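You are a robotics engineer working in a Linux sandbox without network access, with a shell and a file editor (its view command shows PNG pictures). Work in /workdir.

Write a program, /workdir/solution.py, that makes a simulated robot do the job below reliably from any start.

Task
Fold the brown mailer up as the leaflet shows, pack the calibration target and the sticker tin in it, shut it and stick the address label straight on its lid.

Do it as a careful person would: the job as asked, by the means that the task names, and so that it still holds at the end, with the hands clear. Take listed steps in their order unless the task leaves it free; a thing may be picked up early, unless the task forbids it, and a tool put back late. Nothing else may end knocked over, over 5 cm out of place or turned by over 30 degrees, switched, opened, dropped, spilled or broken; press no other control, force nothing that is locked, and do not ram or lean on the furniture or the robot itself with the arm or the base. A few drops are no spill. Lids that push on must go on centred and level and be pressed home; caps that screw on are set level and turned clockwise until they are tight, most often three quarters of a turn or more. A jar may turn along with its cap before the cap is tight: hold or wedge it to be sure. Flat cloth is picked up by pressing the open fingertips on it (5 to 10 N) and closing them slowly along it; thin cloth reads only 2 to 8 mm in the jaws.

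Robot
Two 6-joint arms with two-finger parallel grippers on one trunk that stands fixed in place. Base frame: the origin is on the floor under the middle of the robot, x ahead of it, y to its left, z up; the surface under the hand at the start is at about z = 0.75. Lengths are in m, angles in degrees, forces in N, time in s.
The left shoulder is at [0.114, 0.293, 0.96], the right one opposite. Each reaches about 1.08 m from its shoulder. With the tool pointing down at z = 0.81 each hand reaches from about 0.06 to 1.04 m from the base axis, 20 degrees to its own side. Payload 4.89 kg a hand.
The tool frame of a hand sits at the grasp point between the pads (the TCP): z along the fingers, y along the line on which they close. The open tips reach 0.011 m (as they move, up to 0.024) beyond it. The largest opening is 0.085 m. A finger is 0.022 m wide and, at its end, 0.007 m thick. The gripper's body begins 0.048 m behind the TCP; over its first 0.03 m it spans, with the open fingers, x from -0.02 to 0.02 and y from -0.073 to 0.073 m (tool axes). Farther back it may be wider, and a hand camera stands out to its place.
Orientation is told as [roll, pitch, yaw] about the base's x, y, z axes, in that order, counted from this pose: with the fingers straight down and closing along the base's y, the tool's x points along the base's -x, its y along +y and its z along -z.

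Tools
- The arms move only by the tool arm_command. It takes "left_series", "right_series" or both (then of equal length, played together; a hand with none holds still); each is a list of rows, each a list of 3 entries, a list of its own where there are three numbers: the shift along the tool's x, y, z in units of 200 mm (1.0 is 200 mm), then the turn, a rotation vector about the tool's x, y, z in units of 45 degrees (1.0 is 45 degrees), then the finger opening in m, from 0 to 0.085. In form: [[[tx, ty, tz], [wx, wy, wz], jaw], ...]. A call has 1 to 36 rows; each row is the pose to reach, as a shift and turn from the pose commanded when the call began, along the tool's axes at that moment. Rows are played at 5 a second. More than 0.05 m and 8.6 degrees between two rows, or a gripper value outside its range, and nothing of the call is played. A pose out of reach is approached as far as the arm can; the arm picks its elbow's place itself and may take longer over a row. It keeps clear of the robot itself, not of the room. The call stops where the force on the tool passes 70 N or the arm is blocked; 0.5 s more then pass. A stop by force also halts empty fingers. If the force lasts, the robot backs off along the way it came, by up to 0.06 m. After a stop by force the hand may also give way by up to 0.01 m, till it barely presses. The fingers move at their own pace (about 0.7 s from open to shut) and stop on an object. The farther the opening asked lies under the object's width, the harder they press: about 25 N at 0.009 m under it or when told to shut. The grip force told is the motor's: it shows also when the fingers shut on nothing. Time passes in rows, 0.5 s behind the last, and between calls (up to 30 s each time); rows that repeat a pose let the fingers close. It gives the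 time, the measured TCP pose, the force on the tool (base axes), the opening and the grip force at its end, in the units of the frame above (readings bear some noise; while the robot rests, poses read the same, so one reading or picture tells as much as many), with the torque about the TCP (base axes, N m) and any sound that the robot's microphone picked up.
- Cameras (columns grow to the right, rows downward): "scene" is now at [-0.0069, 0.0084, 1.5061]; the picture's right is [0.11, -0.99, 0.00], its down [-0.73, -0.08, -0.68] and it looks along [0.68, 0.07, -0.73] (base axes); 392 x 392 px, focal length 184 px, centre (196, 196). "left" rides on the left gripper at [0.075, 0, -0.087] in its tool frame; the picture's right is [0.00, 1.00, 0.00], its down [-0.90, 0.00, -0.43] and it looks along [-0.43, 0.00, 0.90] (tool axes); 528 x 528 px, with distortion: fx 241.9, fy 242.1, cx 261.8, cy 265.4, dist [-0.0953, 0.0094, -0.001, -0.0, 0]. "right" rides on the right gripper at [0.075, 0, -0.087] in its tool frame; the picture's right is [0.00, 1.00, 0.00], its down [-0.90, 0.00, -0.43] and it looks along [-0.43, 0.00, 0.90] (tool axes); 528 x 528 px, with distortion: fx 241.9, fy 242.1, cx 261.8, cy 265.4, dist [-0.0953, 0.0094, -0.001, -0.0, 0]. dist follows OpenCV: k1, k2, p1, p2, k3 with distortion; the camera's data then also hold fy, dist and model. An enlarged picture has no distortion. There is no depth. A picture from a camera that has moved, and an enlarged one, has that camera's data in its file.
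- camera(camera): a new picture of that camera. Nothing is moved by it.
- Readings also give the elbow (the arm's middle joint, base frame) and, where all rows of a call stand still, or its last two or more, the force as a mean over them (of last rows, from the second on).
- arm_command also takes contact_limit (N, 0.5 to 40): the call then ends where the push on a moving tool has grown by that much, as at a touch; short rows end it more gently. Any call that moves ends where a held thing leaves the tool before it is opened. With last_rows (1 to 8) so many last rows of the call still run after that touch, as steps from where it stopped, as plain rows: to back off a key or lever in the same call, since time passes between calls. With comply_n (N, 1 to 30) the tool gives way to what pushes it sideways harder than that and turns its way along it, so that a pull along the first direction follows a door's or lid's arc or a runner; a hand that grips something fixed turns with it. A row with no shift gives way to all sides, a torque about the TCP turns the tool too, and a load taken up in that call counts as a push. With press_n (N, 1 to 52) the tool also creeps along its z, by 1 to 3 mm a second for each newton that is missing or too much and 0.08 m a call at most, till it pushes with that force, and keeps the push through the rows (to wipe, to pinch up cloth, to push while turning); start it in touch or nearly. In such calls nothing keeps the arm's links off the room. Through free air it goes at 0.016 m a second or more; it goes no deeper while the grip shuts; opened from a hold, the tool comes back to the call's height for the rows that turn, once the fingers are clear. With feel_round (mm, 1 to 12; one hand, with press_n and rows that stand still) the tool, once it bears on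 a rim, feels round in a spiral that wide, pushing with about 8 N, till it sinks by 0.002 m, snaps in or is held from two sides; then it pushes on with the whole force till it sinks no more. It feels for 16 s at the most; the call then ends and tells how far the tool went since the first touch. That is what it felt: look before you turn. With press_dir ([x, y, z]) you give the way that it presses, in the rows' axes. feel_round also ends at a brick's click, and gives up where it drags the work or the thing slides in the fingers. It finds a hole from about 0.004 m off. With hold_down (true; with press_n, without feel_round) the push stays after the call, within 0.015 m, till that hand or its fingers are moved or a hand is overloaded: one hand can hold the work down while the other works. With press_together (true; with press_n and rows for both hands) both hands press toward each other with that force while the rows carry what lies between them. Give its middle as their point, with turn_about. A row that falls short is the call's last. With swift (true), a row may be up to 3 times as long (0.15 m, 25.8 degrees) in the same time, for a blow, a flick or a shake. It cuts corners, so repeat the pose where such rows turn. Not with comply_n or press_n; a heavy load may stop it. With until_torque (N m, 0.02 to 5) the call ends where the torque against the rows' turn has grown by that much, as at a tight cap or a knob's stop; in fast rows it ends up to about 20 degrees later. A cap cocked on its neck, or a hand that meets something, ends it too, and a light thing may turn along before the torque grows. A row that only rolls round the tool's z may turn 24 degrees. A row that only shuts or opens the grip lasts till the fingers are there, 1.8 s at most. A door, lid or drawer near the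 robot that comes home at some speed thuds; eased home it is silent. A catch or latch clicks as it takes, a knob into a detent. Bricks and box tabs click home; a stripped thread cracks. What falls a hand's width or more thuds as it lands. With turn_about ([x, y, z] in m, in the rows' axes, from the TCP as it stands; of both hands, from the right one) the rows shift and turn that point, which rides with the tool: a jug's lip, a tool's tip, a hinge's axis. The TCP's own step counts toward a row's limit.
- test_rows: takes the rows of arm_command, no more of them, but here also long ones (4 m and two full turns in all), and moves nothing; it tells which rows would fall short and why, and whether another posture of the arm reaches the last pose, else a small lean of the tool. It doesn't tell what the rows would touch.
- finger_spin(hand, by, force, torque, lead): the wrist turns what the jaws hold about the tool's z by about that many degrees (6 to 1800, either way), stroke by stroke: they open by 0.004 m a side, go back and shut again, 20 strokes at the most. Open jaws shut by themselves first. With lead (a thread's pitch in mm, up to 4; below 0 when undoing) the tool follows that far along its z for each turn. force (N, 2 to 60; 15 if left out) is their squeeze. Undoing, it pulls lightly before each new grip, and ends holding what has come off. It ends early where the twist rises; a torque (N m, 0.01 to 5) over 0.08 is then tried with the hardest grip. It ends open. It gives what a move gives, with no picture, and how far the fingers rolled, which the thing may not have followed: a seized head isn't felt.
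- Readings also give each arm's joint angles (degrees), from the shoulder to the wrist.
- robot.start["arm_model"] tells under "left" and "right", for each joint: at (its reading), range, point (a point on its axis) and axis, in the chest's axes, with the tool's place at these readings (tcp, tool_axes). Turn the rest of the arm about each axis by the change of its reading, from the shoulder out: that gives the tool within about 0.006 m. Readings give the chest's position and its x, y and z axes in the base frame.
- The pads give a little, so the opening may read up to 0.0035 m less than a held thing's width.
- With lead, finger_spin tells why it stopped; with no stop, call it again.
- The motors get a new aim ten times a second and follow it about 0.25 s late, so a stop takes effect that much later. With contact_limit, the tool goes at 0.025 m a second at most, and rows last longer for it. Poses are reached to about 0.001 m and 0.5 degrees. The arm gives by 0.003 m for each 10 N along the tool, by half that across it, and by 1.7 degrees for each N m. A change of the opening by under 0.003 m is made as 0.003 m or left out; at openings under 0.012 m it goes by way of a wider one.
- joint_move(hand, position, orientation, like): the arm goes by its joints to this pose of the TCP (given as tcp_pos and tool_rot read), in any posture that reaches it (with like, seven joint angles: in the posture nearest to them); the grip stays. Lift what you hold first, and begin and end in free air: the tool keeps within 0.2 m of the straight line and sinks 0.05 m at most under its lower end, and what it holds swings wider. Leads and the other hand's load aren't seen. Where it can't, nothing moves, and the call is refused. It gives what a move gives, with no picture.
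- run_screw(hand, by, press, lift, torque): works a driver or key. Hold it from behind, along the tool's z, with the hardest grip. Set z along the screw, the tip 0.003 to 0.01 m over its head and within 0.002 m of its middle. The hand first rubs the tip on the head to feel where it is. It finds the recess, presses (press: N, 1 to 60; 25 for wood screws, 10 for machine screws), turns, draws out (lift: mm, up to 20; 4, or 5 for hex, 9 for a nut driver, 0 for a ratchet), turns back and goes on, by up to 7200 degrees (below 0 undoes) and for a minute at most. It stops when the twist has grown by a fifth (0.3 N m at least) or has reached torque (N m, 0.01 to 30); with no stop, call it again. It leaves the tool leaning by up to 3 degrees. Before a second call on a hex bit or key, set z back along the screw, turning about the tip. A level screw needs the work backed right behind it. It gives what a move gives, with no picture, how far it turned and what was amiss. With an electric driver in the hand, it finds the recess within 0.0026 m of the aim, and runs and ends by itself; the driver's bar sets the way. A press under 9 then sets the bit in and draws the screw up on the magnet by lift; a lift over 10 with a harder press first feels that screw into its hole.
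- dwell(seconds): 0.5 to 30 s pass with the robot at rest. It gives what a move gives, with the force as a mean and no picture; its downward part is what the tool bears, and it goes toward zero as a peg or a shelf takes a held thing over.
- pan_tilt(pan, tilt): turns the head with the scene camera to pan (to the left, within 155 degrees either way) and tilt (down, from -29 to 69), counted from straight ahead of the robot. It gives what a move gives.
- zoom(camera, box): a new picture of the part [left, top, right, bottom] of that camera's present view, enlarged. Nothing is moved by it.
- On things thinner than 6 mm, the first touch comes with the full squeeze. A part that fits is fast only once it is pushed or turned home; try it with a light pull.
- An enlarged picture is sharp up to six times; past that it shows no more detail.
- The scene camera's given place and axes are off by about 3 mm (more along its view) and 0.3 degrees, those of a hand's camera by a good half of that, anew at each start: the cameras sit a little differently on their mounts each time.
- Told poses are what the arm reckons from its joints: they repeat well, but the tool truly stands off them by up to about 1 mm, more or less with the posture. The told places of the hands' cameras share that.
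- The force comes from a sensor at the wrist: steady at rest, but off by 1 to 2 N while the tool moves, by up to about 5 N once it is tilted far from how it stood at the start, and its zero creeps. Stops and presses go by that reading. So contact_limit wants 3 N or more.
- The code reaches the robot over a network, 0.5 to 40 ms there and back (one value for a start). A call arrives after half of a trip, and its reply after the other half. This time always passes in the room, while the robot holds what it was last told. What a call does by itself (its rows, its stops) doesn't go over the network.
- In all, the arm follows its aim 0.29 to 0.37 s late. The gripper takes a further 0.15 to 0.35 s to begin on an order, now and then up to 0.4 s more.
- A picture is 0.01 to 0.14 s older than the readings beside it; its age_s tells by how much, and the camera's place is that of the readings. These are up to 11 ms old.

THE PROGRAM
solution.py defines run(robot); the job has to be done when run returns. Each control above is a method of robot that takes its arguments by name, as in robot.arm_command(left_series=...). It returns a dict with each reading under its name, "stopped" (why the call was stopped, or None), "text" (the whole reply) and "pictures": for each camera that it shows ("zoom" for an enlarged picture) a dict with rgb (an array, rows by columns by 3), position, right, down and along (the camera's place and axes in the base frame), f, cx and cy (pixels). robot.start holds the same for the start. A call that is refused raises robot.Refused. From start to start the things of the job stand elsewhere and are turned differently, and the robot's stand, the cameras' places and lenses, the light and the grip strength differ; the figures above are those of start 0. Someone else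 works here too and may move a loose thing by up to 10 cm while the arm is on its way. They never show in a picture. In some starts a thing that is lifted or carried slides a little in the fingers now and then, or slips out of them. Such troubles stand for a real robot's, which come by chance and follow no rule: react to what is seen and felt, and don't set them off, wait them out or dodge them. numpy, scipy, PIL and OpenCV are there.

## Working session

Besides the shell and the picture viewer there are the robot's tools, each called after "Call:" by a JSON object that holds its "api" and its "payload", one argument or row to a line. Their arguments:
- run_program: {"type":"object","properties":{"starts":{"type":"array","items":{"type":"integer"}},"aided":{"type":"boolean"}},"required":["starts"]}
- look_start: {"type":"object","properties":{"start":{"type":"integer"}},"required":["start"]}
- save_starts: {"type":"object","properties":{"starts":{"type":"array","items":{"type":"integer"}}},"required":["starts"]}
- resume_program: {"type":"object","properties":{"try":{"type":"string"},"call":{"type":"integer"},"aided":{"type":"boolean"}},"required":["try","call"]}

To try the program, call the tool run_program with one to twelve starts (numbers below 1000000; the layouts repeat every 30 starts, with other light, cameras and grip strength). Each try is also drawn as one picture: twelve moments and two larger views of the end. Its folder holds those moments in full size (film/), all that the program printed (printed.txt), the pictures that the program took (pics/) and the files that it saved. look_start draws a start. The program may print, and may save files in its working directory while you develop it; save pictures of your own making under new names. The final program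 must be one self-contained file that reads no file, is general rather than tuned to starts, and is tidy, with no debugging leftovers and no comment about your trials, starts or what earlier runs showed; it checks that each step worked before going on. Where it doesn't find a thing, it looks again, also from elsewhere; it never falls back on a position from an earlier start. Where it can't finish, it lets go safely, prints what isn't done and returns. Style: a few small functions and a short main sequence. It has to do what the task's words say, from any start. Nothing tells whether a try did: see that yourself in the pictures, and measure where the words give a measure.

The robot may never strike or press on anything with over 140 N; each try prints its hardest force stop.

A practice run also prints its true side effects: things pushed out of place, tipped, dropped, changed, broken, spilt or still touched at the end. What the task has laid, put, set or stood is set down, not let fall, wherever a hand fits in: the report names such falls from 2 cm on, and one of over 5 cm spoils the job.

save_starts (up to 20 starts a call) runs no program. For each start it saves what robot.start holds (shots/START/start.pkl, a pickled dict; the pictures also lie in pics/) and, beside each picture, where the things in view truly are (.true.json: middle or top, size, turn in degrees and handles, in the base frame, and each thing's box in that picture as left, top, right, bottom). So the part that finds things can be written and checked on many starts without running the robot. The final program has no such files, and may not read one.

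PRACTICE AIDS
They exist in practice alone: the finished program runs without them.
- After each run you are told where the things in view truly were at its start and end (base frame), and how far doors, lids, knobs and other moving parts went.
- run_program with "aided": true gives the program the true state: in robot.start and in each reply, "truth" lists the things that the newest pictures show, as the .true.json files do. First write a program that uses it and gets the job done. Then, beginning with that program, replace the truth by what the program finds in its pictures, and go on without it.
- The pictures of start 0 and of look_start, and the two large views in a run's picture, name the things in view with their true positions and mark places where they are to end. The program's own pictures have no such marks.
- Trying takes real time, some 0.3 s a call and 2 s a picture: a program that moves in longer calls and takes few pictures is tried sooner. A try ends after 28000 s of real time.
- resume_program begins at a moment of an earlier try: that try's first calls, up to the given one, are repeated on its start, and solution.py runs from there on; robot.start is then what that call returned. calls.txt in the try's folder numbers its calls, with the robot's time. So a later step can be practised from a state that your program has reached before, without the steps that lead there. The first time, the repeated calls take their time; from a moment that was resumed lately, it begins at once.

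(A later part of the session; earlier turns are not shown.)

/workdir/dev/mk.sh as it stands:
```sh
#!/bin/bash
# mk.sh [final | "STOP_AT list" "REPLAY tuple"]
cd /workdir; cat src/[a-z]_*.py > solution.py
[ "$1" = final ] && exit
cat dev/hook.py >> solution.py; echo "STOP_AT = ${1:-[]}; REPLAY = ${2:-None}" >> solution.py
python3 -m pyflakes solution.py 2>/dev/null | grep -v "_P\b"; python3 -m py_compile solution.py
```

Call:
{"api": "run_program", "payload": {
  "starts": [101,131,61,66,73],
  "aided": true
}}

```text
start 101: the program ran to its end; ended at 568 s after 287 calls; force stops 0; side effects: none; picture: runs/062_start101/film.png
truly, at the start (base frame, m): brown mailer middle [0.554, 0.001, 0.751], turned -53.0 degrees; calibration target middle [0.544, 0.431, 0.766], turned -99.0 degrees; brown mailer inside top [0.557, 0.003, 0.753], turned -53.0 degrees; sticker tin middle [0.628, 0.41, 0.766], turned -111.0 degrees; address label middle [0.486, -0.265, 0.825], turned -80.0 degrees; brown mailer right front ear middle [0.555, -0.133, 0.751], turned to -0.0 degrees (shut 90.0, open 0.0); brown mailer right outer wall middle [0.624, -0.093, 0.751], turned to -0.0 degrees (shut 90.0, open 0.0); brown mailer front wall middle [0.49, -0.047, 0.751], turned to 0.0 degrees (shut 90.0, open 0.0); label feeder middle [0.546, -0.254, 0.787], turned -80.0 degrees; kitting board middle [0.581, 0.422, 0.754], turned -104.0 degrees; brown mailer right wall top middle [0.644, -0.119, 0.751], turned to -0.0 degrees (shut 90.0, open 0.0); brown mailer right inner wall middle [0.663, -0.144, 0.751], turned to -0.0 degrees (shut 90.0, open 0.0); brown mailer right back ear middle [0.681, -0.037, 0.751], turned to 0.0 degrees (shut 90.0, open 0.0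); brown mailer back wall middle [0.618, 0.049, 0.751], turned to -0.0 degrees (shut 90.0, open 0.0); brown mailer left front ear middle [0.426, 0.039, 0.751], turned to -0.0 degrees (shut 90.0, open 0.0); brown mailer left outer wall middle [0.483, 0.095, 0.751], turned to -0.0 degrees (shut 90.0, open 0.0)
truly, at the end (base frame, m): address label middle [0.455, 0.057, 0.809], turned -91.0 degrees; brown mailer right wall top middle [0.455, -0.006, 0.81], turned to 90.1 degrees (shut 90.0, open 0.0); brown mailer left wall top middle [0.455, 0.165, 0.81], turned to 89.2 degrees (shut 90.0, open 0.0); brown mailer right lid wing middle [0.456, 0.005, 0.786], turned to 95.9 degrees (shut 90.0, open 0.0); brown mailer right outer wall middle [0.455, -0.009, 0.781], turned to 89.5 degrees (shut 90.0, open 0.0); brown mailer left lid wing middle [0.456, 0.155, 0.786], turned to 95.4 degrees (shut 90.0, open 0.0); brown mailer right inner wall middle [0.455, -0.002, 0.781], turned to 89.2 degrees (shut 90.0, open 0.0); brown mailer left outer wall middle [0.455, 0.168, 0.781], turned to 89.5 degrees (shut 90.0, open 0.0); brown mailer left inner wall middle [0.455, 0.161, 0.781], turned to 90.1 degrees (shut 90.0, open 0.0); brown mailer lid middle [0.456, 0.08, 0.807], turned to 91.5 degrees (shut 90.0, open 0.0); brown mailer back wall middle [0.506, 0.08, 0.781], turned to 91.2 degrees (shut 90.0, open 0.0); brown mailer front wall middle [0.403, 0.08, 0.78], turned to 89.3 degrees (shut 90.0, open 0.0); brown mailer tuck flap middle [0.406, 0.08, 0.779], turned to 88.0 degrees (shut 90.0, open 0.0); label feeder middle [0.546, -0.254, 0.787], turned -80.0 degrees; kitting board middle [0.581, 0.422, 0.754], turned -104.0 degrees
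truly, parts that move: brown mailer right front ear turns from 90 (shut) to 0 (open) degrees: -0 at the start, -12.5 to 116 on the way, 89.4 at the end; brown mailer right outer wall turns from 90 (shut) to 0 (open) degrees: -0 at the start, -0 to 90.4 on the way, 89.5 at the end; brown mailer front wall turns from 90 (shut) to 0 (open) degrees: 0 at the start, 0 to 140.8 on the way, 89.3 at the end; brown mailer right wall top turns from 90 (shut) to 0 (open) degrees: -0 at the start, -0.8 to 96.3 on the way, 90.1 at the end; brown mailer right inner wall turns from 90 (shut) to 0 (open) degrees: -0 at the start, -0 to 109.7 on the way, 89.2 at the end; brown mailer right back ear turns from 90 (shut) to 0 (open) degrees: 0 at the start, -29.4 to 116.9 on the way, 89.5 at the end; brown mailer back wall turns from 90 (shut) to 0 (open) degrees: -0 at the start, -0 to 148.7 on the way, 91.2 at the end; brown mailer left front ear turns from 90 (shut) to 0 (open) degrees: -0 at the start, -12.5 to 111.9 on the way, 89.4 at the end

start 131: the program ran to its end; ended at 559 s after 293 calls; force stops 0; side effects: none; picture: runs/062_start131/film.png
truly, at the start (base frame, m): brown mailer middle [0.554, 0.001, 0.751], turned -53.0 degrees; calibration target middle [0.544, 0.431, 0.766], turned -99.0 degrees; brown mailer inside top [0.557, 0.003, 0.753], turned -53.0 degrees; sticker tin middle [0.628, 0.41, 0.766], turned -111.0 degrees; address label middle [0.486, -0.265, 0.825], turned -80.0 degrees; kitting board middle [0.581, 0.422, 0.754], turned -104.0 degrees; label feeder middle [0.546, -0.254, 0.787], turned -80.0 degrees; brown mailer left lid wing middle [0.622, 0.175, 0.751], turned to 0.0 degrees (shut 90.0, open 0.0); brown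 mailer right front ear middle [0.555, -0.133, 0.751], turned to -0.0 degrees (shut 90.0, open 0.0); brown mailer left back ear middle [0.552, 0.134, 0.751], turned to 0.0 degrees (shut 90.0, open 0.0); brown mailer right outer wall middle [0.624, -0.093, 0.751], turned to -0.0 degrees (shut 90.0, open 0.0); brown mailer right wall top middle [0.644, -0.119, 0.751], turned to -0.0 degrees (shut 90.0, open 0.0); brown mailer right inner wall middle [0.663, -0.144, 0.751], turned to -0.0 degrees (shut 90.0, open 0.0); brown mailer front wall middle [0.49, -0.047, 0.751], turned to 0.0 degrees (shut 90.0, open 0.0); brown mailer left inner wall middle [0.444, 0.146, 0.751], turned to -0.0 degrees (shut 90.0, open 0.0); brown mailer left wall top middle [0.463, 0.12, 0.751], turned to -0.0 degrees (shut 90.0, open 0.0)
truly, at the end (base frame, m): address label middle [0.459, 0.064, 0.809], turned -90.0 degrees; brown mailer right wall top middle [0.46, 0.001, 0.81], turned to 87.6 degrees (shut 90.0, open 0.0); brown mailer left wall top middle [0.458, 0.171, 0.81], turned to 89.4 degrees (shut 90.0, open 0.0); brown mailer right lid wing middle [0.461, 0.012, 0.786], turned to 97.1 degrees (shut 90.0, open 0.0); brown mailer right outer wall middle [0.46, -0.002, 0.781], turned to 89.5 degrees (shut 90.0, open 0.0); brown mailer left lid wing middle [0.46, 0.161, 0.786], turned to 95.2 degrees (shut 90.0, open 0.0); brown mailer right inner wall middle [0.46, 0.005, 0.782], turned to 91.7 degrees (shut 90.0, open 0.0); brown mailer left outer wall middle [0.458, 0.175, 0.781], turned to 89.5 degrees (shut 90.0, open 0.0); brown mailer left inner wall middle [0.458, 0.167, 0.781], turned to 89.9 degrees (shut 90.0, open 0.0); brown mailer lid middle [0.46, 0.086, 0.807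], turned to 91.5 degrees (shut 90.0, open 0.0); brown mailer back wall middle [0.51, 0.087, 0.781], turned to 91.2 degrees (shut 90.0, open 0.0); brown mailer front wall middle [0.407, 0.085, 0.78], turned to 89.3 degrees (shut 90.0, open 0.0); brown mailer tuck flap middle [0.41, 0.086, 0.779], turned to 88.0 degrees (shut 90.0, open 0.0); label feeder middle [0.546, -0.254, 0.787], turned -80.0 degrees; kitting board middle [0.581, 0.422, 0.754], turned -104.0 degrees
truly, parts that move: brown mailer left lid wing turns from 90 (shut) to 0 (open) degrees: 0 at the start, 0 to 166.6 on the way, 95.2 at the end; brown mailer right front ear turns from 90 (shut) to 0 (open) degrees: -0 at the start, -10.9 to 114.1 on the way, 89.4 at the end; brown mailer left back ear turns from 90 (shut) to 0 (open) degrees: 0 at the start, -34.3 to 112.9 on the way, 89.4 at the end; brown mailer right outer wall turns from 90 (shut) to 0 (open) degrees: -0 at the start, -0 to 90.4 on the way, 89.5 at the end; brown mailer right wall top turns from 90 (shut) to 0 (open) degrees: -0 at the start, -0.9 to 94.2 on the way, 87.6 at the end; brown mailer right inner wall turns from 90 (shut) to 0 (open) degrees: -0 at the start, -0 to 101.7 on the way, 91.7 at the end; brown mailer front wall turns from 90 (shut) to 0 (open) degrees: 0 at the start, 0 to 140.1 on the way, 89.3 at the end; brown mailer left inner wall turns from 90 (shut) to 0 (open) degrees: -0 at the start, -0 to 99.6 on the way, 89.9 at the end

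start 61: the program ran to its end; ended at 562 s after 282 calls; force stops 0; side effects: none; picture: runs/062_start61/film.png
truly, at the start (base frame, m): brown mailer middle [0.668, 0.019, 0.751], turned 0.0 degrees; calibration target middle [0.604, 0.434, 0.766], turned 81.0 degrees; brown mailer inside top [0.668, 0.023, 0.753], turned 0.0 degrees; sticker tin middle [0.52, 0.454, 0.766], turned 69.0 degrees; address label middle [0.548, -0.218, 0.825], turned -100.0 degrees; label feeder middle [0.608, -0.229, 0.787], turned -100.0 degrees; brown mailer left front ear middle [0.56, -0.06, 0.751], turned to -0.0 degrees (shut 90.0, open 0.0); brown mailer front wall middle [0.668, -0.061, 0.751], turned to 0.0 degrees (shut 90.0, open 0.0); brown mailer left outer wall middle [0.55, 0.019, 0.751], turned to -0.0 degrees (shut 90.0, open 0.0); brown mailer left wall top middle [0.518, 0.02, 0.751], turned to -0.0 degrees (shut 90.0, open 0.0); brown mailer left inner wall middle [0.487, 0.02, 0.751], turned to -0.0 degrees (shut 90.0, open 0.0); kitting board middle [0.567, 0.443, 0.754], turned 76.0 degrees; brown mailer tuck flap middle [0.669, 0.254, 0.751], turned to -0.0 degrees (shut 90.0, open 0.0); brown mailer left back ear middle [0.561, 0.099, 0.751], turned to 0.0 degrees (shut 90.0, open 0.0); brown mailer right front ear middle [0.775, -0.061, 0.751], turned to -0.0 degrees (shut 90.0, open 0.0); brown mailer lid middle [0.669, 0.178, 0.751], turned to -0.0 degrees (shut 90.0, open 0.0)
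truly, at the end (base frame, m): address label middle [0.506, 0.085, 0.809], turned -90.0 degrees; brown mailer right wall top middle [0.507, 0.02, 0.81], turned to 85.7 degrees (shut 90.0, open 0.0); brown mailer left wall top middle [0.505, 0.19, 0.809], turned to 91.9 degrees (shut 90.0, open 0.0); brown mailer right lid wing middle [0.508, 0.03, 0.786], turned to 96.0 degrees (shut 90.0, open 0.0); brown mailer left lid wing middle [0.507, 0.18, 0.786], turned to 94.7 degrees (shut 90.0, open 0.0); brown mailer right outer wall middle [0.507, 0.016, 0.781], turned to 89.5 degrees (shut 90.0, open 0.0); brown mailer left outer wall middle [0.505, 0.193, 0.781], turned to 89.5 degrees (shut 90.0, open 0.0); brown mailer right inner wall middle [0.507, 0.023, 0.782], turned to 93.5 degrees (shut 90.0, open 0.0); brown mailer left inner wall middle [0.505, 0.186, 0.781], turned to 87.4 degrees (shut 90.0, open 0.0); brown mailer lid middle [0.506, 0.105, 0.807], turned to 91.5 degrees (shut 90.0, open 0.0); brown mailer back wall middle [0.557, 0.105, 0.781], turned to 91.2 degrees (shut 90.0, open 0.0); brown mailer front wall middle [0.454, 0.104, 0.78], turned to 89.3 degrees (shut 90.0, open 0.0); brown mailer tuck flap middle [0.457, 0.104, 0.779], turned to 88.0 degrees (shut 90.0, open 0.0); label feeder middle [0.608, -0.229, 0.787], turned -100.0 degrees; kitting board middle [0.567, 0.443, 0.754], turned 76.0 degrees
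truly, parts that move: brown mailer left front ear turns from 90 (shut) to 0 (open) degrees: -0 at the start, -10.7 to 115.4 on the way, 89.4 at the end; brown mailer front wall turns from 90 (shut) to 0 (open) degrees: 0 at the start, -0.1 to 140 on the way, 89.3 at the end; brown mailer left outer wall turns from 90 (shut) to 0 (open) degrees: -0 at the start, -0 to 90.4 on the way, 89.5 at the end; brown mailer left wall top turns from 90 (shut) to 0 (open) degrees: -0 at the start, -0 to 98.2 on the way, 91.9 at the end; brown mailer left inner wall turns from 90 (shut) to 0 (open) degrees: -0 at the start, -0 to 101.4 on the way, 87.4 at the end; brown mailer tuck flap turns from 90 (shut) to 0 (open) degrees: -0 at the start, -0 to 105.3 on the way, 88 at the end; brown mailer left back ear turns from 90 (shut) to 0 (open) degrees: 0 at the start, -32.5 to 116.2 on the way, 89.5 at the end; brown mailer right front ear turns from 90 (shut) to 0 (open) degrees: -0 at the start, -10.7 to 112.5 on the way, 89.4 at the end

start 66: the program ran to its end; ended at 547 s after 280 calls; force stops 0; side effects: none; picture: runs/062_start66/film.png
truly, at the start (base frame, m): brown mailer middle [0.564, -0.032, 0.751], turned -101.0 degrees; calibration target middle [0.579, 0.355, 0.766], turned -75.0 degrees; brown mailer inside top [0.568, -0.032, 0.753], turned -101.0 degrees; sticker tin middle [0.664, 0.37, 0.766], turned -87.0 degrees; address label middle [0.617, -0.351, 0.825], turned -106.0 degrees; brown mailer right outer wall middle [0.542, -0.147, 0.751], turned to -0.0 degrees (shut 90.0, open 0.0); brown mailer right back ear middle [0.622, -0.152, 0.751], turned to 0.0 degrees (shut 90.0, open 0.0); brown mailer right wall top middle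 [0.537, -0.179, 0.751], turned to -0.0 degrees (shut 90.0, open 0.0); brown mailer right inner wall middle [0.531, -0.21, 0.751], turned to -0.0 degrees (shut 90.0, open 0.0); kitting board middle [0.617, 0.362, 0.754], turned -80.0 degrees; brown mailer right front ear middle [0.467, -0.123, 0.751], turned to -0.0 degrees (shut 90.0, open 0.0); brown mailer right lid wing middle [0.703, -0.157, 0.751], turned to 0.0 degrees (shut 90.0, open 0.0); brown mailer back wall middle [0.643, -0.046, 0.751], turned to -0.0 degrees (shut 90.0, open 0.0); brown mailer front wall middle [0.485, -0.017, 0.751], turned to 0.0 degrees (shut 90.0, open 0.0); brown mailer lid middle [0.721, -0.061, 0.751], turned to -0.0 degrees (shut 90.0, open 0.0); label feeder middle [0.675, -0.368, 0.787], turned -106.0 degrees
truly, at the end (base frame, m): address label middle [0.504, 0.009, 0.809], turned -91.0 degrees; brown mailer right wall top middle [0.503, -0.056, 0.81], turned to 88.6 degrees (shut 90.0, open 0.0); brown mailer left wall top middle [0.503, 0.114, 0.81], turned to 86.3 degrees (shut 90.0, open 0.0); brown mailer right lid wing middle [0.504, -0.045, 0.786], turned to 97.2 degrees (shut 90.0, open 0.0); brown mailer right outer wall middle [0.503, -0.06, 0.781], turned to 89.5 degrees (shut 90.0, open 0.0); brown mailer left lid wing middle [0.504, 0.104, 0.786], turned to 95.5 degrees (shut 90.0, open 0.0); brown mailer right inner wall middle [0.503, -0.052, 0.781], turned to 90.7 degrees (shut 90.0, open 0.0); brown mailer left outer wall middle [0.503, 0.118, 0.781], turned to 89.5 degrees (shut 90.0, open 0.0); brown mailer left inner wall middle [0.503, 0.11, 0.782], turned to 93.0 degrees (shut 90.0, open 0.0); brown mailer lid middle [0.504, 0.029, 0.807], turned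 to 91.5 degrees (shut 90.0, open 0.0); brown mailer back wall middle [0.554, 0.029, 0.781], turned to 91.2 degrees (shut 90.0, open 0.0); brown mailer front wall middle [0.451, 0.029, 0.78], turned to 89.3 degrees (shut 90.0, open 0.0); brown mailer tuck flap middle [0.454, 0.029, 0.779], turned to 88.0 degrees (shut 90.0, open 0.0); kitting board middle [0.617, 0.362, 0.754], turned -80.0 degrees; label feeder middle [0.675, -0.368, 0.787], turned -106.0 degrees
truly, parts that move: brown mailer right outer wall turns from 90 (shut) to 0 (open) degrees: -0 at the start, -0 to 90.4 on the way, 89.5 at the end; brown mailer right back ear turns from 90 (shut) to 0 (open) degrees: 0 at the start, -27.8 to 117.4 on the way, 89.5 at the end; brown mailer right wall top turns from 90 (shut) to 0 (open) degrees: -0 at the start, -0.9 to 94.9 on the way, 88.6 at the end; brown mailer right inner wall turns from 90 (shut) to 0 (open) degrees: -0 at the start, -0 to 110.1 on the way, 90.7 at the end; brown mailer right front ear turns from 90 (shut) to 0 (open) degrees: -0 at the start, -11.4 to 113.8 on the way, 89.4 at the end; brown mailer right lid wing turns from 90 (shut) to 0 (open) degrees: 0 at the start, 0 to 169.8 on the way, 97.2 at the end; brown mailer back wall turns from 90 (shut) to 0 (open) degrees: -0 at the start, -0 to 148.2 on the way, 91.2 at the end; brown mailer front wall turns from 90 (shut) to 0 (open) degrees: 0 at the start, 0 to 140.3 on the way, 89.3 at the end

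start 73: the program ran to its end; ended at 558 s after 287 calls; force stops 0; side effects: none; picture: runs/062_start73/film.png
truly, at the start (base frame, m): brown mailer middle [0.609, 0.066, 0.751], turned -160.0 degrees; calibration target middle [0.73, 0.447, 0.766], turned -178.0 degrees; brown mailer inside top [0.61, 0.062, 0.753], turned -160.0 degrees; sticker tin middle [0.725, 0.361, 0.766], turned 170.0 degrees; address label middle [0.517, -0.327, 0.825], turned -103.0 degrees; kitting board middle [0.727, 0.409, 0.754], turned 177.0 degrees; brown mailer right lid wing middle [0.571, -0.118, 0.751], turned to 0.0 degrees (shut 90.0, open 0.0); brown mailer right back ear middle [0.535, -0.045, 0.751], turned to 0.0 degrees (shut 90.0, open 0.0); table scale tare button middle [0.744, 0.67, 0.769], slid to -0.0 (shut 0.0, open 0.002); brown mailer lid middle [0.663, -0.084, 0.751], turned to -0.0 degrees (shut 90.0, open 0.0); label feeder middle [0.576, -0.341, 0.787], turned -103.0 degrees; brown mailer tuck flap middle [0.689, -0.155, 0.751], turned to -0.0 degrees (shut 90.0, open 0.0); brown mailer left front ear middle [0.682, 0.177, 0.751], turned to -0.0 degrees (shut 90.0, open 0.0); brown mailer back wall middle [0.636, -0.01, 0.751], turned to -0.0 degrees (shut 90.0, open 0.0); brown mailer right outer wall middle [0.498, 0.026, 0.751], turned to -0.0 degrees (shut 90.0, open 0.0); brown mailer right wall top middle [0.468, 0.014, 0.751], turned to -0.0 degrees (shut 90.0, open 0.0)
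truly, at the end (base frame, m): address label middle [0.502, 0.037, 0.809], turned -89.0 degrees; brown mailer right wall top middle [0.504, -0.026, 0.81], turned to 85.9 degrees (shut 90.0, open 0.0); brown mailer left wall top middle [0.5, 0.144, 0.81], turned to 89.6 degrees (shut 90.0, open 0.0); brown mailer left lid wing middle [0.502, 0.135, 0.786], turned to 93.5 degrees (shut 90.0, open 0.0); brown mailer right lid wing middle [0.505, -0.016, 0.786], turned to 96.1 degrees (shut 90.0, open 0.0); brown mailer left outer wall middle [0.5, 0.148, 0.781], turned to 89.5 degrees (shut 90.0, open 0.0); brown mailer right outer wall middle [0.504, -0.029, 0.781], turned to 89.5 degrees (shut 90.0, open 0.0); brown mailer right inner wall middle [0.504, -0.022, 0.782], turned to 93.3 degrees (shut 90.0, open 0.0); brown mailer left inner wall middle [0.501, 0.141, 0.781], turned to 89.7 degrees (shut 90.0, open 0.0); brown mailer lid middle [0.503, 0.059, 0.807], turned to 91.5 degrees (shut 90.0, open 0.0); brown mailer front wall middle [0.45, 0.058, 0.78], turned to 89.3 degrees (shut 90.0, open 0.0); brown mailer back wall middle [0.553, 0.06, 0.781], turned to 91.2 degrees (shut 90.0, open 0.0); brown mailer tuck flap middle [0.453, 0.058, 0.779], turned to 88.0 degrees (shut 90.0, open 0.0); label feeder middle [0.576, -0.341, 0.787], turned -103.0 degrees; kitting board middle [0.727, 0.409, 0.754], turned 177.0 degrees
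truly, parts that move: brown mailer right lid wing turns from 90 (shut) to 0 (open) degrees: 0 at the start, 0 to 168.3 on the way, 96.1 at the end; brown mailer right back ear turns from 90 (shut) to 0 (open) degrees: 0 at the start, -39.3 to 116.5 on the way, 89.5 at the end; table scale tare button slides from 0 (shut) to 2 (open) mm: -0 at the start, -0 to -0 on the way, -0 at the end; brown mailer lid turns from 90 (shut) to 0 (open) degrees: -0 at the start, -0.4 to 91.5 on the way, 91.5 at the end; brown mailer tuck flap turns from 90 (shut) to 0 (open) degrees: -0 at the start, -0 to 108.1 on the way, 88 at the end; brown mailer left front ear turns from 90 (shut) to 0 (open) degrees: -0 at the start, -8.8 to 112 on the way, 89.4 at the end; brown mailer back wall turns from 90 (shut) to 0 (open) degrees: -0 at the start, -0 to 151.3 on the way, 91.2 at the end; brown mailer right outer wall turns from 90 (shut) to 0 (open) degrees: -0 at the start, -0 to 90.4 on the way, 89.5 at the end
```

```bash
cd /workdir && dev/lg.sh -s 062; dev/mk.sh final
```

```text
== runs/062_start101
   #183 inside [-31.6   4.2]
   #200 sticker tin (443.4,240.5,0.1) err(-0.4,-1.5,0.1) sup 0.62
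   #211 inside [37.5  2.3]
   #250 lid height 57.4
   #278 lid height 59.8
PRINT The mailer is folded, packed, shut and labelled.
end #287 568s real 853s cpu 25s |tuck88 lid92
== runs/062_start131
   #4 feeder (545.1,-250.3,279.8) err(-3.8,-0.2,-0.2) sup 0.63
   #189 inside [-31.3   7.4]
   #206 sticker tin (442.8,249.2,0.1) err(0.2,-3.2,0.1) sup 0.49
   #217 inside [37.2  6.8]
   #256 lid height 57.4
   #284 lid height 59.6
PRINT The mailer is folded, packed, shut and labelled.
end #293 559s real 861s cpu 25s |tuck88 lid92
== runs/062_start61
   #178 inside [-30.3   8.1]
   #195 sticker tin (492.5,262.1,0.6) err(0.5,-2.9,0.6) sup 0.48
   #206 inside [37.3  5.6]
   #245 lid height 57.5
   #263 label (503.3,82.5,-88.5) err(1.5,-3.7,1.5) tilt39 sup 0.84
   #273 lid height 59.8
PRINT The mailer is folded, packed, shut and labelled.
end #282 562s real 1038s cpu 24s |tuck88 lid92
== runs/062_start66
   #175 inside [-31.4   3.6]
   #203 inside [35.4  5.2]
   #243 lid height 57.2
   #271 lid height 59.4
PRINT The mailer is folded, packed, shut and labelled.
end #280 547s real 821s cpu 24s |lid92 tuck88
== runs/062_start73
   #183 inside [-29.9   5.5]
   #200 sticker tin (490.3,224.6,0.5) err(-0.3,-2.6,0.5) sup 0.48
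   #211 inside [36.6  4.8]
   #250 lid height 56.9
   #278 lid height 59.7
PRINT The mailer is folded, packed, shut and labelled.
end #287 558s real 811s cpu 25s |lid92 tuck88
```

View /workdir/runs/062_start101/film.png

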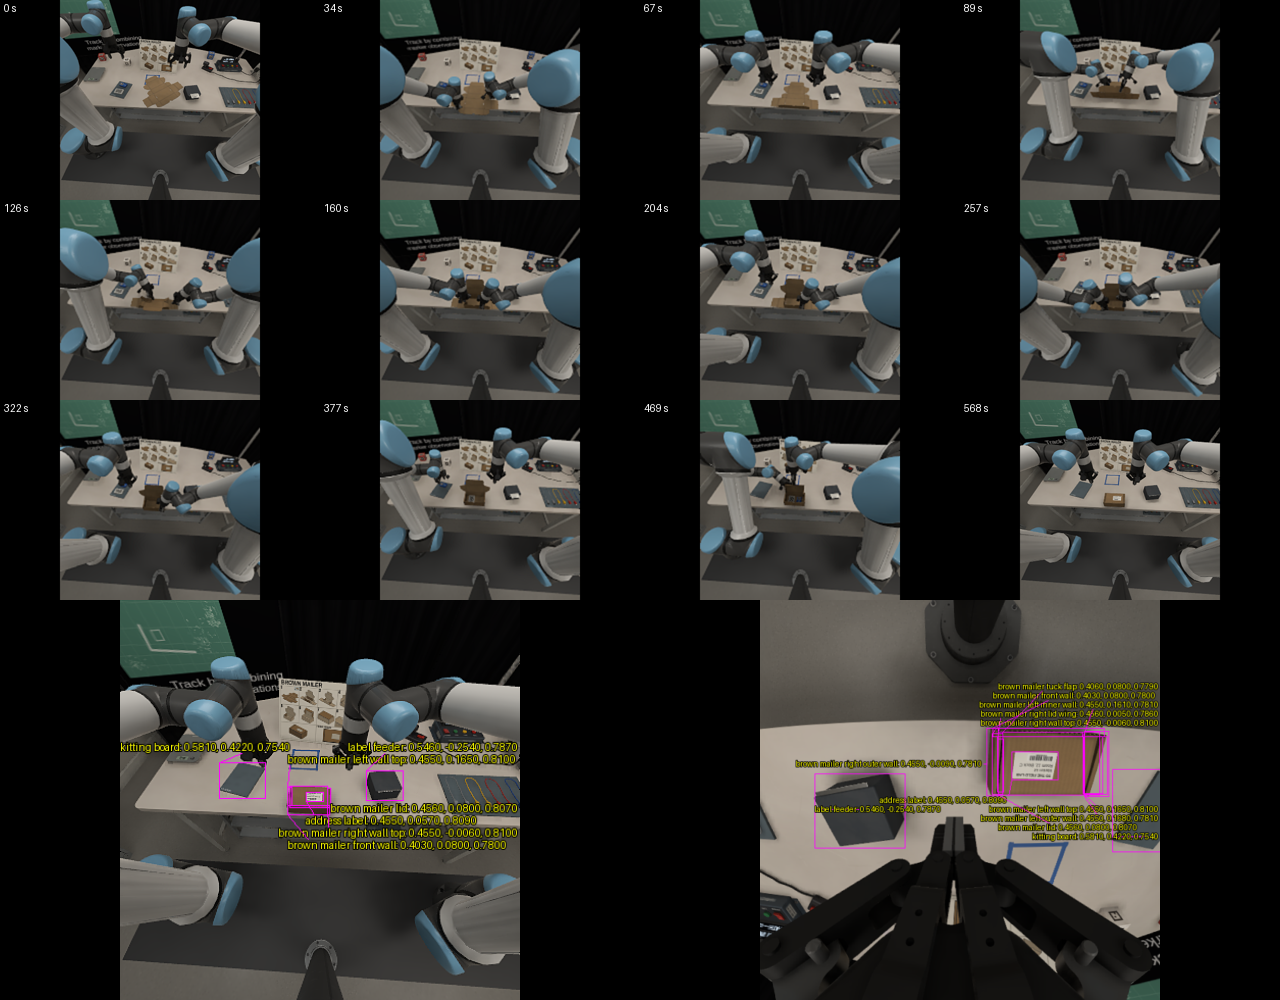

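```bash
cd /workdir && mkdir -p keep/src_v5 && cp src/*.py keep/src_v5/ && cat src/b_vis.py && python3 -m pyflakes solution.py; awk 'length>120' solution.py | wc -l; wc solution.py
```

```text
# ---------------------------------------------------------------- seeing

def card_cue(r, g, b):
    return ramp((r - b) / (r + b + 0.05), 0.05, 0.19)


def tin_cue(r, g, b):
    return ramp((b - g) / (b + g + 0.05), 0.12, 0.24)


def board_cue(r, g, b):
    return ramp(g, 0.8, 0.55) * ramp(b - r, -0.06, 0.0)


def dark_cue(r, g, b):
    return ramp(np.maximum(r, b), 0.75, 0.35)


def ink_cue(r, g, b):
    return ramp(np.log(g + 0.02), -0.4, -1.2)


def white_cue(r, g, b):
    return ramp(np.minimum(r, b), 0.45, 0.85)


class View:
    """A picture freed of distortion and colour cast, with the place of its camera."""

    def __init__(self, name, picture, mount, white, hands):
        self.name, self.mount = name, mount
        self.eye = np.array(picture['position']) * 1000
        self.axes = np.array([picture['right'], picture['down'], picture['along']])
        self.K = np.array([[picture['f'], 0, picture['cx'] - 0.5],
                           [0, picture.get('fy', picture['f']), picture['cy'] - 0.5], [0, 0, 1]])
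        rgb = np.dstack([picture['rgb'], np.ones(picture['rgb'].shape[:2])]).astype(np.float32)
        if 'dist' in picture:
            rgb = cv2.undistort(rgb, self.K, np.array(picture['dist'], float))
        self.size = rgb.shape[:2]
        self.clear = (rgb[..., 3] > 0.99) * (1 - self.cover([s for h in hands for s in gripper_shape(h)]))
        self.rgb = cv2.GaussianBlur(rgb[..., :3], (0, 0), 0.7)
        table = self.table_colour()
        self.white = table if white is None else white * np.clip(table[2] / white[2], 0.8, 1.3)
        self.rgb /= self.white

    def pixel(self, points, mount=None):
        mount = self.mount if mount is None else mount
        q = ((points - self.eye) @ self.axes.T - mount[:3]) @ turn(mount[3:], 1) @ self.K.T
        return q[..., :2] / np.maximum(q[..., 2:], 10)

    def cover(self, solids):
        mask = np.zeros(self.size, np.uint8)
        for solid in solids:
            hull = cv2.convexHull(np.clip(self.pixel(solid) * 8, -1e5, 1e5).astype(np.int32))
            cv2.fillConvexPoly(mask, hull, 1, shift=3)
        return mask.astype(np.float32)

    def table_colour(self):
        work_area = prism(rectangle(400, 950, -500, 600), TABLE, TABLE)
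        colours = self.rgb[self.cover([work_area]) * self.clear > 0]
        require(len(colours) > 100, 'the camera does not see the table')
        low, high = np.percentile(colours[:, 2], (75, 92))
        return np.median(colours[(colours[:, 2] >= low) & (colours[:, 2] <= high)], axis=0)

    def cue(self, kind):
        return kind(*self.rgb.transpose(2, 0, 1)).astype(np.float32)

    def outline(self, solids, spacing=4):
        """Points on the silhouette, as weights on the solids' corners, and their outward normals."""
        corners = np.vstack(solids)
        pixels, unit, first, weights, normals = self.pixel(corners), np.eye(len(corners)), 0, [], []
        for solid in solids:
            hull = first + cv2.convexHull(pixels[first:first + len(solid)].astype(np.float32), returnPoints=False)[:, 0]
            first += len(solid)
            for a, b in zip(hull, np.roll(hull, -1)):
                along = pixels[b] - pixels[a]
                count = int(min(np.hypot(*along), 400) / spacing)
                for t in (np.arange(count) + 0.5) / max(count, 1):
                    weights.append(unit[a] * (1 - t) + unit[b] * t)
                    normals.append(np.array([along[1], -along[0]]) / np.hypot(*along))
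        weights, normals = np.reshape(weights, (-1, len(corners))), np.reshape(normals, (-1, 2))
        outer = sample(self.cover(solids), self.pixel(weights @ corners) + 2.5 * normals) < 0.3
        return weights[outer], normals[outer]

    def edges(self, cue, pixels, normals, reach):
        """How far along each normal the cue ends, and whether that stretch is in clear view."""
        offsets = np.arange(-reach - 1, reach + 2)
        path = pixels[:, None] + offsets[:, None] * normals[:, None]
        profile = sample(self.cue(cue), path)
        fall = np.maximum(profile[:, :-2] - profile[:, 2:], 0)
        offsets = offsets[1:-1]
        best = (fall * (1 - 0.4 * np.abs(offsets) / reach)).argmax(axis=1)
        peak = fall * (np.abs(offsets - offsets[best, None]) <= 2)
        found = peak.sum(axis=1) > 0.9
        offset = np.where(found, peak @ offsets / (peak.sum(axis=1) + 1e-9), np.nan)
        return offset, sample(self.clear, path).min(axis=1) > 0.9


def sample(image, pixels):
    """The image's values at these pixels; zero outside it."""
    return map_coordinates(image, [pixels[..., 1], pixels[..., 0]], order=1)


Sighting = namedtuple('Sighting', 'frame folds support')
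REACHES, PRIOR_WEIGHT = (10, 6, 4, 3), 8


def search(views, cue, solids, around, reach, yaws, pitch):
    """The frame, out of a grid of them, in which the shape's outline best follows the cue."""
    steps = np.arange(-reach, reach + 1, pitch)
    shifts = np.array([(x, y, 0) for x in steps for y in steps])
    score = np.zeros((len(yaws), len(shifts)))
    for view in views:
        blur = max(0.5 * pitch * view.K[0, 0] / np.linalg.norm(view.eye - around.origin), 1)
        image = cv2.GaussianBlur((view.cue(cue) - 0.5) * view.clear, (0, 0), blur)
        for k, yaw in enumerate(yaws):
            placed = [Frame(around.x, around.y, yaw).point(solid) for solid in solids]
            weights, normals = view.outline(placed, spacing=max(4, 3 * blur))
            pixels = view.pixel((weights @ np.vstack(placed))[None] + shifts[:, None])
            step = 2 * blur * normals
            score[k] += (sample(image, pixels - step) - sample(image, pixels + step)).sum(axis=1) / (len(normals) + 5)
    k, best = np.unravel_index(score.argmax(), score.shape)
    return Frame(*(around.origin + shifts[best])[:2], yaws[k])


def refine(views, cue, shape, frame, folds=(), loose=(), mounts=None, reaches=REACHES):
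    """Fit the frame, the loose folds and, if given, the cameras' mounts to the cue's edges."""
    folds, cameras = dict(folds), list(mounts or ())
    first = np.array([frame.x, frame.y, frame.yaw, 0, *(folds[n] for n in loose), *np.zeros(6 * len(cameras))])
    spread = np.array([60, 60, 20, 1, *[15] * len(loose), *[1, 1, 1, 0.1, 0.1, 0.1] * len(cameras)])
    leeway = np.array([np.inf] * 4 + [18] * len(loose) + [np.inf] * 6 * len(cameras))

    def solids(x):
        return [Frame(*x[:3]).point(solid) for solid in shape({**folds, **dict(zip(loose, x[4:]))})]

    def mount(x, view):
        changes = dict(zip(cameras, x[4 + len(loose):].reshape(-1, 6)))
        return view.mount + changes.get(view.name, 0)

    def misses(x):
        corners = np.vstack(solids(x))
        return np.concatenate([((view.pixel(weights @ corners, mount(x, view)) - edge) * normals).sum(axis=1) + x[3]
                               for view, weights, normals, edge in matches])

    def costs(x):
        return np.concatenate([misses(x), np.tile((x - first) / spread, PRIOR_WEIGHT)])

    x = first
    for reach in reaches:
        matches, expected, placed = [], 0, solids(x)
        for view in views:
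            weights, normals = view.outline(placed)
            pixels = view.pixel(weights @ np.vstack(placed), mount(x, view))
            offset, clear = view.edges(cue, pixels, normals, reach)
            use = clear & np.isfinite(offset)
            matches.append((view, weights[use], normals[use], (pixels + offset[:, None] * normals)[use]))
            expected += clear.sum()
        x = least_squares(costs, x, bounds=(first - leeway, first + leeway), loss='cauchy', f_scale=reach / 4,
                          x_scale=spread, max_nfev=8).x
    support = (np.abs(misses(x)) < 1.5).sum() / (expected + 5)
    if mounts:
        mounts.update({view.name: mount(x, view) for view in views})
    return Sighting(Frame(*x[:3]), {**folds, **dict(zip(loose, x[4:]))}, support)


def find_edge(views):
    """The table's front edge, as a frame whose u runs along it; None if it is not seen."""
    xs, slopes, ys = np.arange(330, 680.0), np.arange(-8, 8, 0.2), np.arange(-400, 501, 20.0)
    score = np.zeros((len(slopes), len(xs) - 6))
    for view in views:
        for k, slope in enumerate(slopes):
            line = np.stack(np.broadcast_arrays(xs[:, None] - ys * sin(slope) / cos(slope), ys, TABLE), axis=-1)
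            light, clear = (sample(image, view.pixel(line)) for image in (view.rgb[..., 1], view.clear))
            score[k] += (np.tanh((light[6:] - light[:-6]) * 2) * clear[6:] * clear[:-6]).sum(axis=1)
    k, best = np.unravel_index(score.argmax(), score.shape)
    return Frame(xs[best + 3], 0, slopes[k] - 90) if score.max() > 5 else None


0
 1220  7346 56907 solution.py
python3.13: No module named pyflakes
```

Call:
{"api": "run_program", "payload": {
  "starts": [20,21,22,23,24,25,26,27,28,29]
}}

```text
start 20: the program ran to its end; ended at 540 s after 281 calls; force stops 0; side effects: none; picture: runs/063_start20/film.png
truly, at the start (base frame, m): brown mailer middle [0.64, 0.104, 0.751], turned -103.0 degrees; calibration target middle [0.723, 0.415, 0.766], turned -34.0 degrees; brown mailer inside top [0.644, 0.103, 0.753], turned -103.0 degrees; sticker tin middle [0.777, 0.481, 0.766], turned -46.0 degrees; address label middle [0.679, -0.253, 0.825], turned -61.0 degrees; brown mailer right inner wall middle [0.6, -0.073, 0.751], turned to -0.0 degrees (shut 90.0, open 0.0); brown mailer right wall top middle [0.607, -0.042, 0.751], turned to -0.0 degrees (shut 90.0, open 0.0); brown mailer right outer wall middle [0.614, -0.011, 0.751], turned to -0.0 degrees (shut 90.0, open 0.0); brown mailer right front ear middle [0.539, 0.017, 0.751], turned to -0.0 degrees (shut 90.0, open 0.0); label feeder middle [0.733, -0.223, 0.787], turned -61.0 degrees; brown mailer right back ear middle [0.693, -0.019, 0.751], turned to 0.0 degrees (shut 90.0, open 0.0); brown mailer front wall middle [0.562, 0.122, 0.751], turned to 0.0 degrees (shut 90.0, open 0.0); brown mailer right lid wing middle [0.774, -0.028, 0.751], turned to 0.0 degrees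 (shut 90.0, open 0.0); brown mailer back wall middle [0.719, 0.086, 0.751], turned to -0.0 degrees (shut 90.0, open 0.0); brown mailer lid middle [0.796, 0.068, 0.751], turned to -0.0 degrees (shut 90.0, open 0.0); kitting board middle [0.747, 0.444, 0.754], turned -39.0 degrees
truly, at the end (base frame, m): address label middle [0.552, 0.042, 0.809], turned -93.0 degrees; brown mailer right wall top middle [0.55, -0.026, 0.81], turned to 89.1 degrees (shut 90.0, open 0.0); brown mailer left wall top middle [0.556, 0.144, 0.81], turned to 88.3 degrees (shut 90.0, open 0.0); brown mailer right lid wing middle [0.552, -0.016, 0.786], turned to 95.9 degrees (shut 90.0, open 0.0); brown mailer left lid wing middle [0.556, 0.134, 0.786], turned to 94.5 degrees (shut 90.0, open 0.0); brown mailer right outer wall middle [0.55, -0.029, 0.781], turned to 89.5 degrees (shut 90.0, open 0.0); brown mailer left outer wall middle [0.556, 0.148, 0.781], turned to 89.5 degrees (shut 90.0, open 0.0); brown mailer right inner wall middle [0.55, -0.022, 0.781], turned to 90.2 degrees (shut 90.0, open 0.0); brown mailer left inner wall middle [0.556, 0.14, 0.782], turned to 91.0 degrees (shut 90.0, open 0.0); brown mailer lid middle [0.553, 0.059, 0.807], turned to 91.5 degrees (shut 90.0, open 0.0); brown mailer back wall middle [0.604, 0.057, 0.781], turned to 91.2 degrees (shut 90.0, open 0.0); brown mailer front wall middle [0.501, 0.061, 0.78], turned to 89.3 degrees (shut 90.0, open 0.0); brown mailer tuck flap middle [0.504, 0.061, 0.779], turned to 88.0 degrees (shut 90.0, open 0.0); label feeder middle [0.733, -0.223, 0.787], turned -61.0 degrees; kitting board middle [0.747, 0.444, 0.754], turned -39.0 degrees
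truly, parts that move: brown mailer right inner wall turns from 90 (shut) to 0 (open) degrees: -0 at the start, -0 to 110.2 on the way, 90.2 at the end; brown mailer right wall top turns from 90 (shut) to 0 (open) degrees: -0 at the start, -1 to 96.2 on the way, 89.1 at the end; brown mailer right outer wall turns from 90 (shut) to 0 (open) degrees: -0 at the start, -0 to 90.4 on the way, 89.5 at the end; brown mailer right front ear turns from 90 (shut) to 0 (open) degrees: -0 at the start, -6.8 to 113.8 on the way, 89.4 at the end; brown mailer right back ear turns from 90 (shut) to 0 (open) degrees: 0 at the start, -40 to 114.7 on the way, 89.4 at the end; brown mailer front wall turns from 90 (shut) to 0 (open) degrees: 0 at the start, 0 to 138.1 on the way, 89.3 at the end; brown mailer right lid wing turns from 90 (shut) to 0 (open) degrees: 0 at the start, 0 to 167.9 on the way, 95.9 at the end; brown mailer back wall turns from 90 (shut) to 0 (open) degrees: -0 at the start, -0 to 151.5 on the way, 91.2 at the end
The mailer is folded, packed, shut and labelled.

start 21: the program ran to its end; ended at 558 s after 300 calls; force stops 0; side effects: none; picture: runs/063_start21/film.png
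truly, at the start (base frame, m): brown mailer middle [0.676, 0.043, 0.751], turned -95.0 degrees; calibration target middle [0.644, 0.442, 0.766], turned -166.0 degrees; brown mailer inside top [0.68, 0.043, 0.753], turned -95.0 degrees; sticker tin middle [0.657, 0.357, 0.766], turned -178.0 degrees; address label middle [0.655, -0.251, 0.825], turned -118.0 degrees; kitting board middle [0.65, 0.405, 0.754], turned -171.0 degrees; label feeder middle [0.709, -0.28, 0.787], turned -118.0 degrees; brown mailer right inner wall middle [0.659, -0.137, 0.751], turned to -0.0 degrees (shut 90.0, open 0.0); brown mailer right wall top middle [0.662, -0.106, 0.751], turned to -0.0 degrees (shut 90.0, open 0.0); brown mailer right front ear middle [0.587, -0.056, 0.751], turned to -0.0 degrees (shut 90.0, open 0.0); brown mailer right outer wall middle [0.665, -0.074, 0.751], turned to -0.0 degrees (shut 90.0, open 0.0); brown mailer left inner wall middle [0.693, 0.224, 0.751], turned to -0.0 degrees (shut 90.0, open 0.0); brown mailer right back ear middle [0.744, -0.071, 0.751], turned to 0.0 degrees (shut 90.0, open 0.0); brown mailer left wall top middle [0.69, 0.193, 0.751], turned to -0.0 degrees (shut 90.0, open 0.0); brown mailer left front ear middle [0.607, 0.158, 0.751], turned to -0.0 degrees (shut 90.0, open 0.0); brown mailer left outer wall middle [0.687, 0.16, 0.751], turned to -0.0 degrees (shut 90.0, open 0.0)
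truly, at the end (base frame, m): address label middle [0.557, 0.044, 0.809], turned -90.0 degrees; brown mailer right wall top middle [0.557, -0.022, 0.81], turned to 83.5 degrees (shut 90.0, open 0.0); brown mailer left wall top middle [0.559, 0.149, 0.809], turned to 92.0 degrees (shut 90.0, open 0.0); brown mailer right lid wing middle [0.558, -0.011, 0.786], turned to 95.7 degrees (shut 90.0, open 0.0); brown mailer left lid wing middle [0.56, 0.138, 0.786], turned to 95.8 degrees (shut 90.0, open 0.0); brown mailer right outer wall middle [0.557, -0.025, 0.781], turned to 89.6 degrees (shut 90.0, open 0.0); brown mailer left outer wall middle [0.559, 0.152, 0.781], turned to 89.5 degrees (shut 90.0, open 0.0); brown mailer right inner wall middle [0.557, -0.018, 0.782], turned to 95.7 degrees (shut 90.0, open 0.0); brown mailer left inner wall middle [0.559, 0.145, 0.781], turned to 87.3 degrees (shut 90.0, open 0.0); brown mailer lid middle [0.558, 0.064, 0.807], turned to 91.5 degrees (shut 90.0, open 0.0); brown mailer front wall middle [0.506, 0.064, 0.78], turned to 89.3 degrees (shut 90.0, open 0.0); brown mailer tuck flap middle [0.509, 0.064, 0.779], turned to 88.0 degrees (shut 90.0, open 0.0); brown mailer back wall middle [0.609, 0.063, 0.781], turned to 91.1 degrees (shut 90.0, open 0.0); label feeder middle [0.709, -0.28, 0.787], turned -118.0 degrees; kitting board middle [0.65, 0.405, 0.754], turned -171.0 degrees
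truly, parts that move: brown mailer right inner wall turns from 90 (shut) to 0 (open) degrees: -0 at the start, -0 to 108.9 on the way, 95.7 at the end; brown mailer right wall top turns from 90 (shut) to 0 (open) degrees: -0 at the start, -0.9 to 95.9 on the way, 83.5 at the end; brown mailer right front ear turns from 90 (shut) to 0 (open) degrees: -0 at the start, -9.9 to 113 on the way, 89.4 at the end; brown mailer right outer wall turns from 90 (shut) to 0 (open) degrees: -0 at the start, -0 to 90.4 on the way, 89.6 at the end; brown mailer left inner wall turns from 90 (shut) to 0 (open) degrees: -0 at the start, -0 to 110.6 on the way, 87.3 at the end; brown mailer right back ear turns from 90 (shut) to 0 (open) degrees: 0 at the start, -45.2 to 114 on the way, 89.5 at the end; brown mailer left wall top turns from 90 (shut) to 0 (open) degrees: -0 at the start, -0 to 98.4 on the way, 92 at the end; brown mailer left front ear turns from 90 (shut) to 0 (open) degrees: -0 at the start, -9.9 to 117 on the way, 89.4 at the end
The mailer is folded, packed, shut and labelled.

start 22: the program ran to its end; ended at 559 s after 292 calls; force stops 0; side effects: none; picture: runs/063_start22/film.png
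truly, at the start (base frame, m): brown mailer middle [0.689, 0.046, 0.751], turned -119.0 degrees; calibration target middle [0.751, 0.39, 0.766], turned 151.0 degrees; brown mailer inside top [0.692, 0.044, 0.753], turned -119.0 degrees; sticker tin middle [0.703, 0.318, 0.766], turned 139.0 degrees; address label middle [0.635, -0.291, 0.825], turned -97.0 degrees; brown mailer right inner wall middle [0.602, -0.113, 0.751], turned to -0.0 degrees (shut 90.0, open 0.0); brown mailer right wall top middle [0.617, -0.086, 0.751], turned to -0.0 degrees (shut 90.0, open 0.0); brown mailer right outer wall middle [0.633, -0.057, 0.751], turned to -0.0 degrees (shut 90.0, open 0.0); brown mailer right front ear middle [0.568, -0.011, 0.751], turned to -0.0 degrees (shut 90.0, open 0.0); kitting board middle [0.73, 0.358, 0.754], turned 146.0 degrees; brown mailer left front ear middle [0.671, 0.178, 0.751], turned to -0.0 degrees (shut 90.0, open 0.0); brown mailer right back ear middle [0.707, -0.086, 0.751], turned to 0.0 degrees (shut 90.0, open 0.0); label feeder middle [0.696, -0.299, 0.787], turned -97.0 degrees; brown mailer front wall middle [0.618, 0.084, 0.751], turned to 0.0 degrees (shut 90.0, open 0.0); brown mailer right lid wing middle [0.782, -0.116, 0.751], turned to 0.0 degrees (shut 90.0, open 0.0); brown mailer back wall middle [0.76, 0.008, 0.751], turned to -0.0 degrees (shut 90.0, open 0.0)
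truly, at the end (base frame, m): address label middle [0.548, 0.039, 0.809], turned -90.0 degrees; brown mailer left wall top middle [0.548, 0.145, 0.81], turned to 88.7 degrees (shut 90.0, open 0.0); brown mailer right wall top middle [0.549, -0.026, 0.81], turned to 86.5 degrees (shut 90.0, open 0.0); brown mailer left lid wing middle [0.55, 0.135, 0.786], turned to 95.4 degrees (shut 90.0, open 0.0); brown mailer right lid wing middle [0.55, -0.015, 0.786], turned to 95.3 degrees (shut 90.0, open 0.0); brown mailer left outer wall middle [0.548, 0.148, 0.781], turned to 89.5 degrees (shut 90.0, open 0.0); brown mailer right outer wall middle [0.549, -0.029, 0.781], turned to 89.5 degrees (shut 90.0, open 0.0); brown mailer left inner wall middle [0.548, 0.141, 0.781], turned to 90.6 degrees (shut 90.0, open 0.0); brown mailer right inner wall middle [0.549, -0.022, 0.782], turned to 92.8 degrees (shut 90.0, open 0.0); brown mailer lid middle [0.549, 0.06, 0.807], turned to 91.5 degrees (shut 90.0, open 0.0); brown mailer front wall middle [0.497, 0.06, 0.78], turned to 89.3 degrees (shut 90.0, open 0.0); brown mailer tuck flap middle [0.5, 0.06, 0.779], turned to 88.0 degrees (shut 90.0, open 0.0); brown mailer back wall middle [0.599, 0.06, 0.781], turned to 91.1 degrees (shut 90.0, open 0.0); label feeder middle [0.696, -0.299, 0.787], turned -97.0 degrees; kitting board middle [0.728, 0.358, 0.754], turned 145.0 degrees
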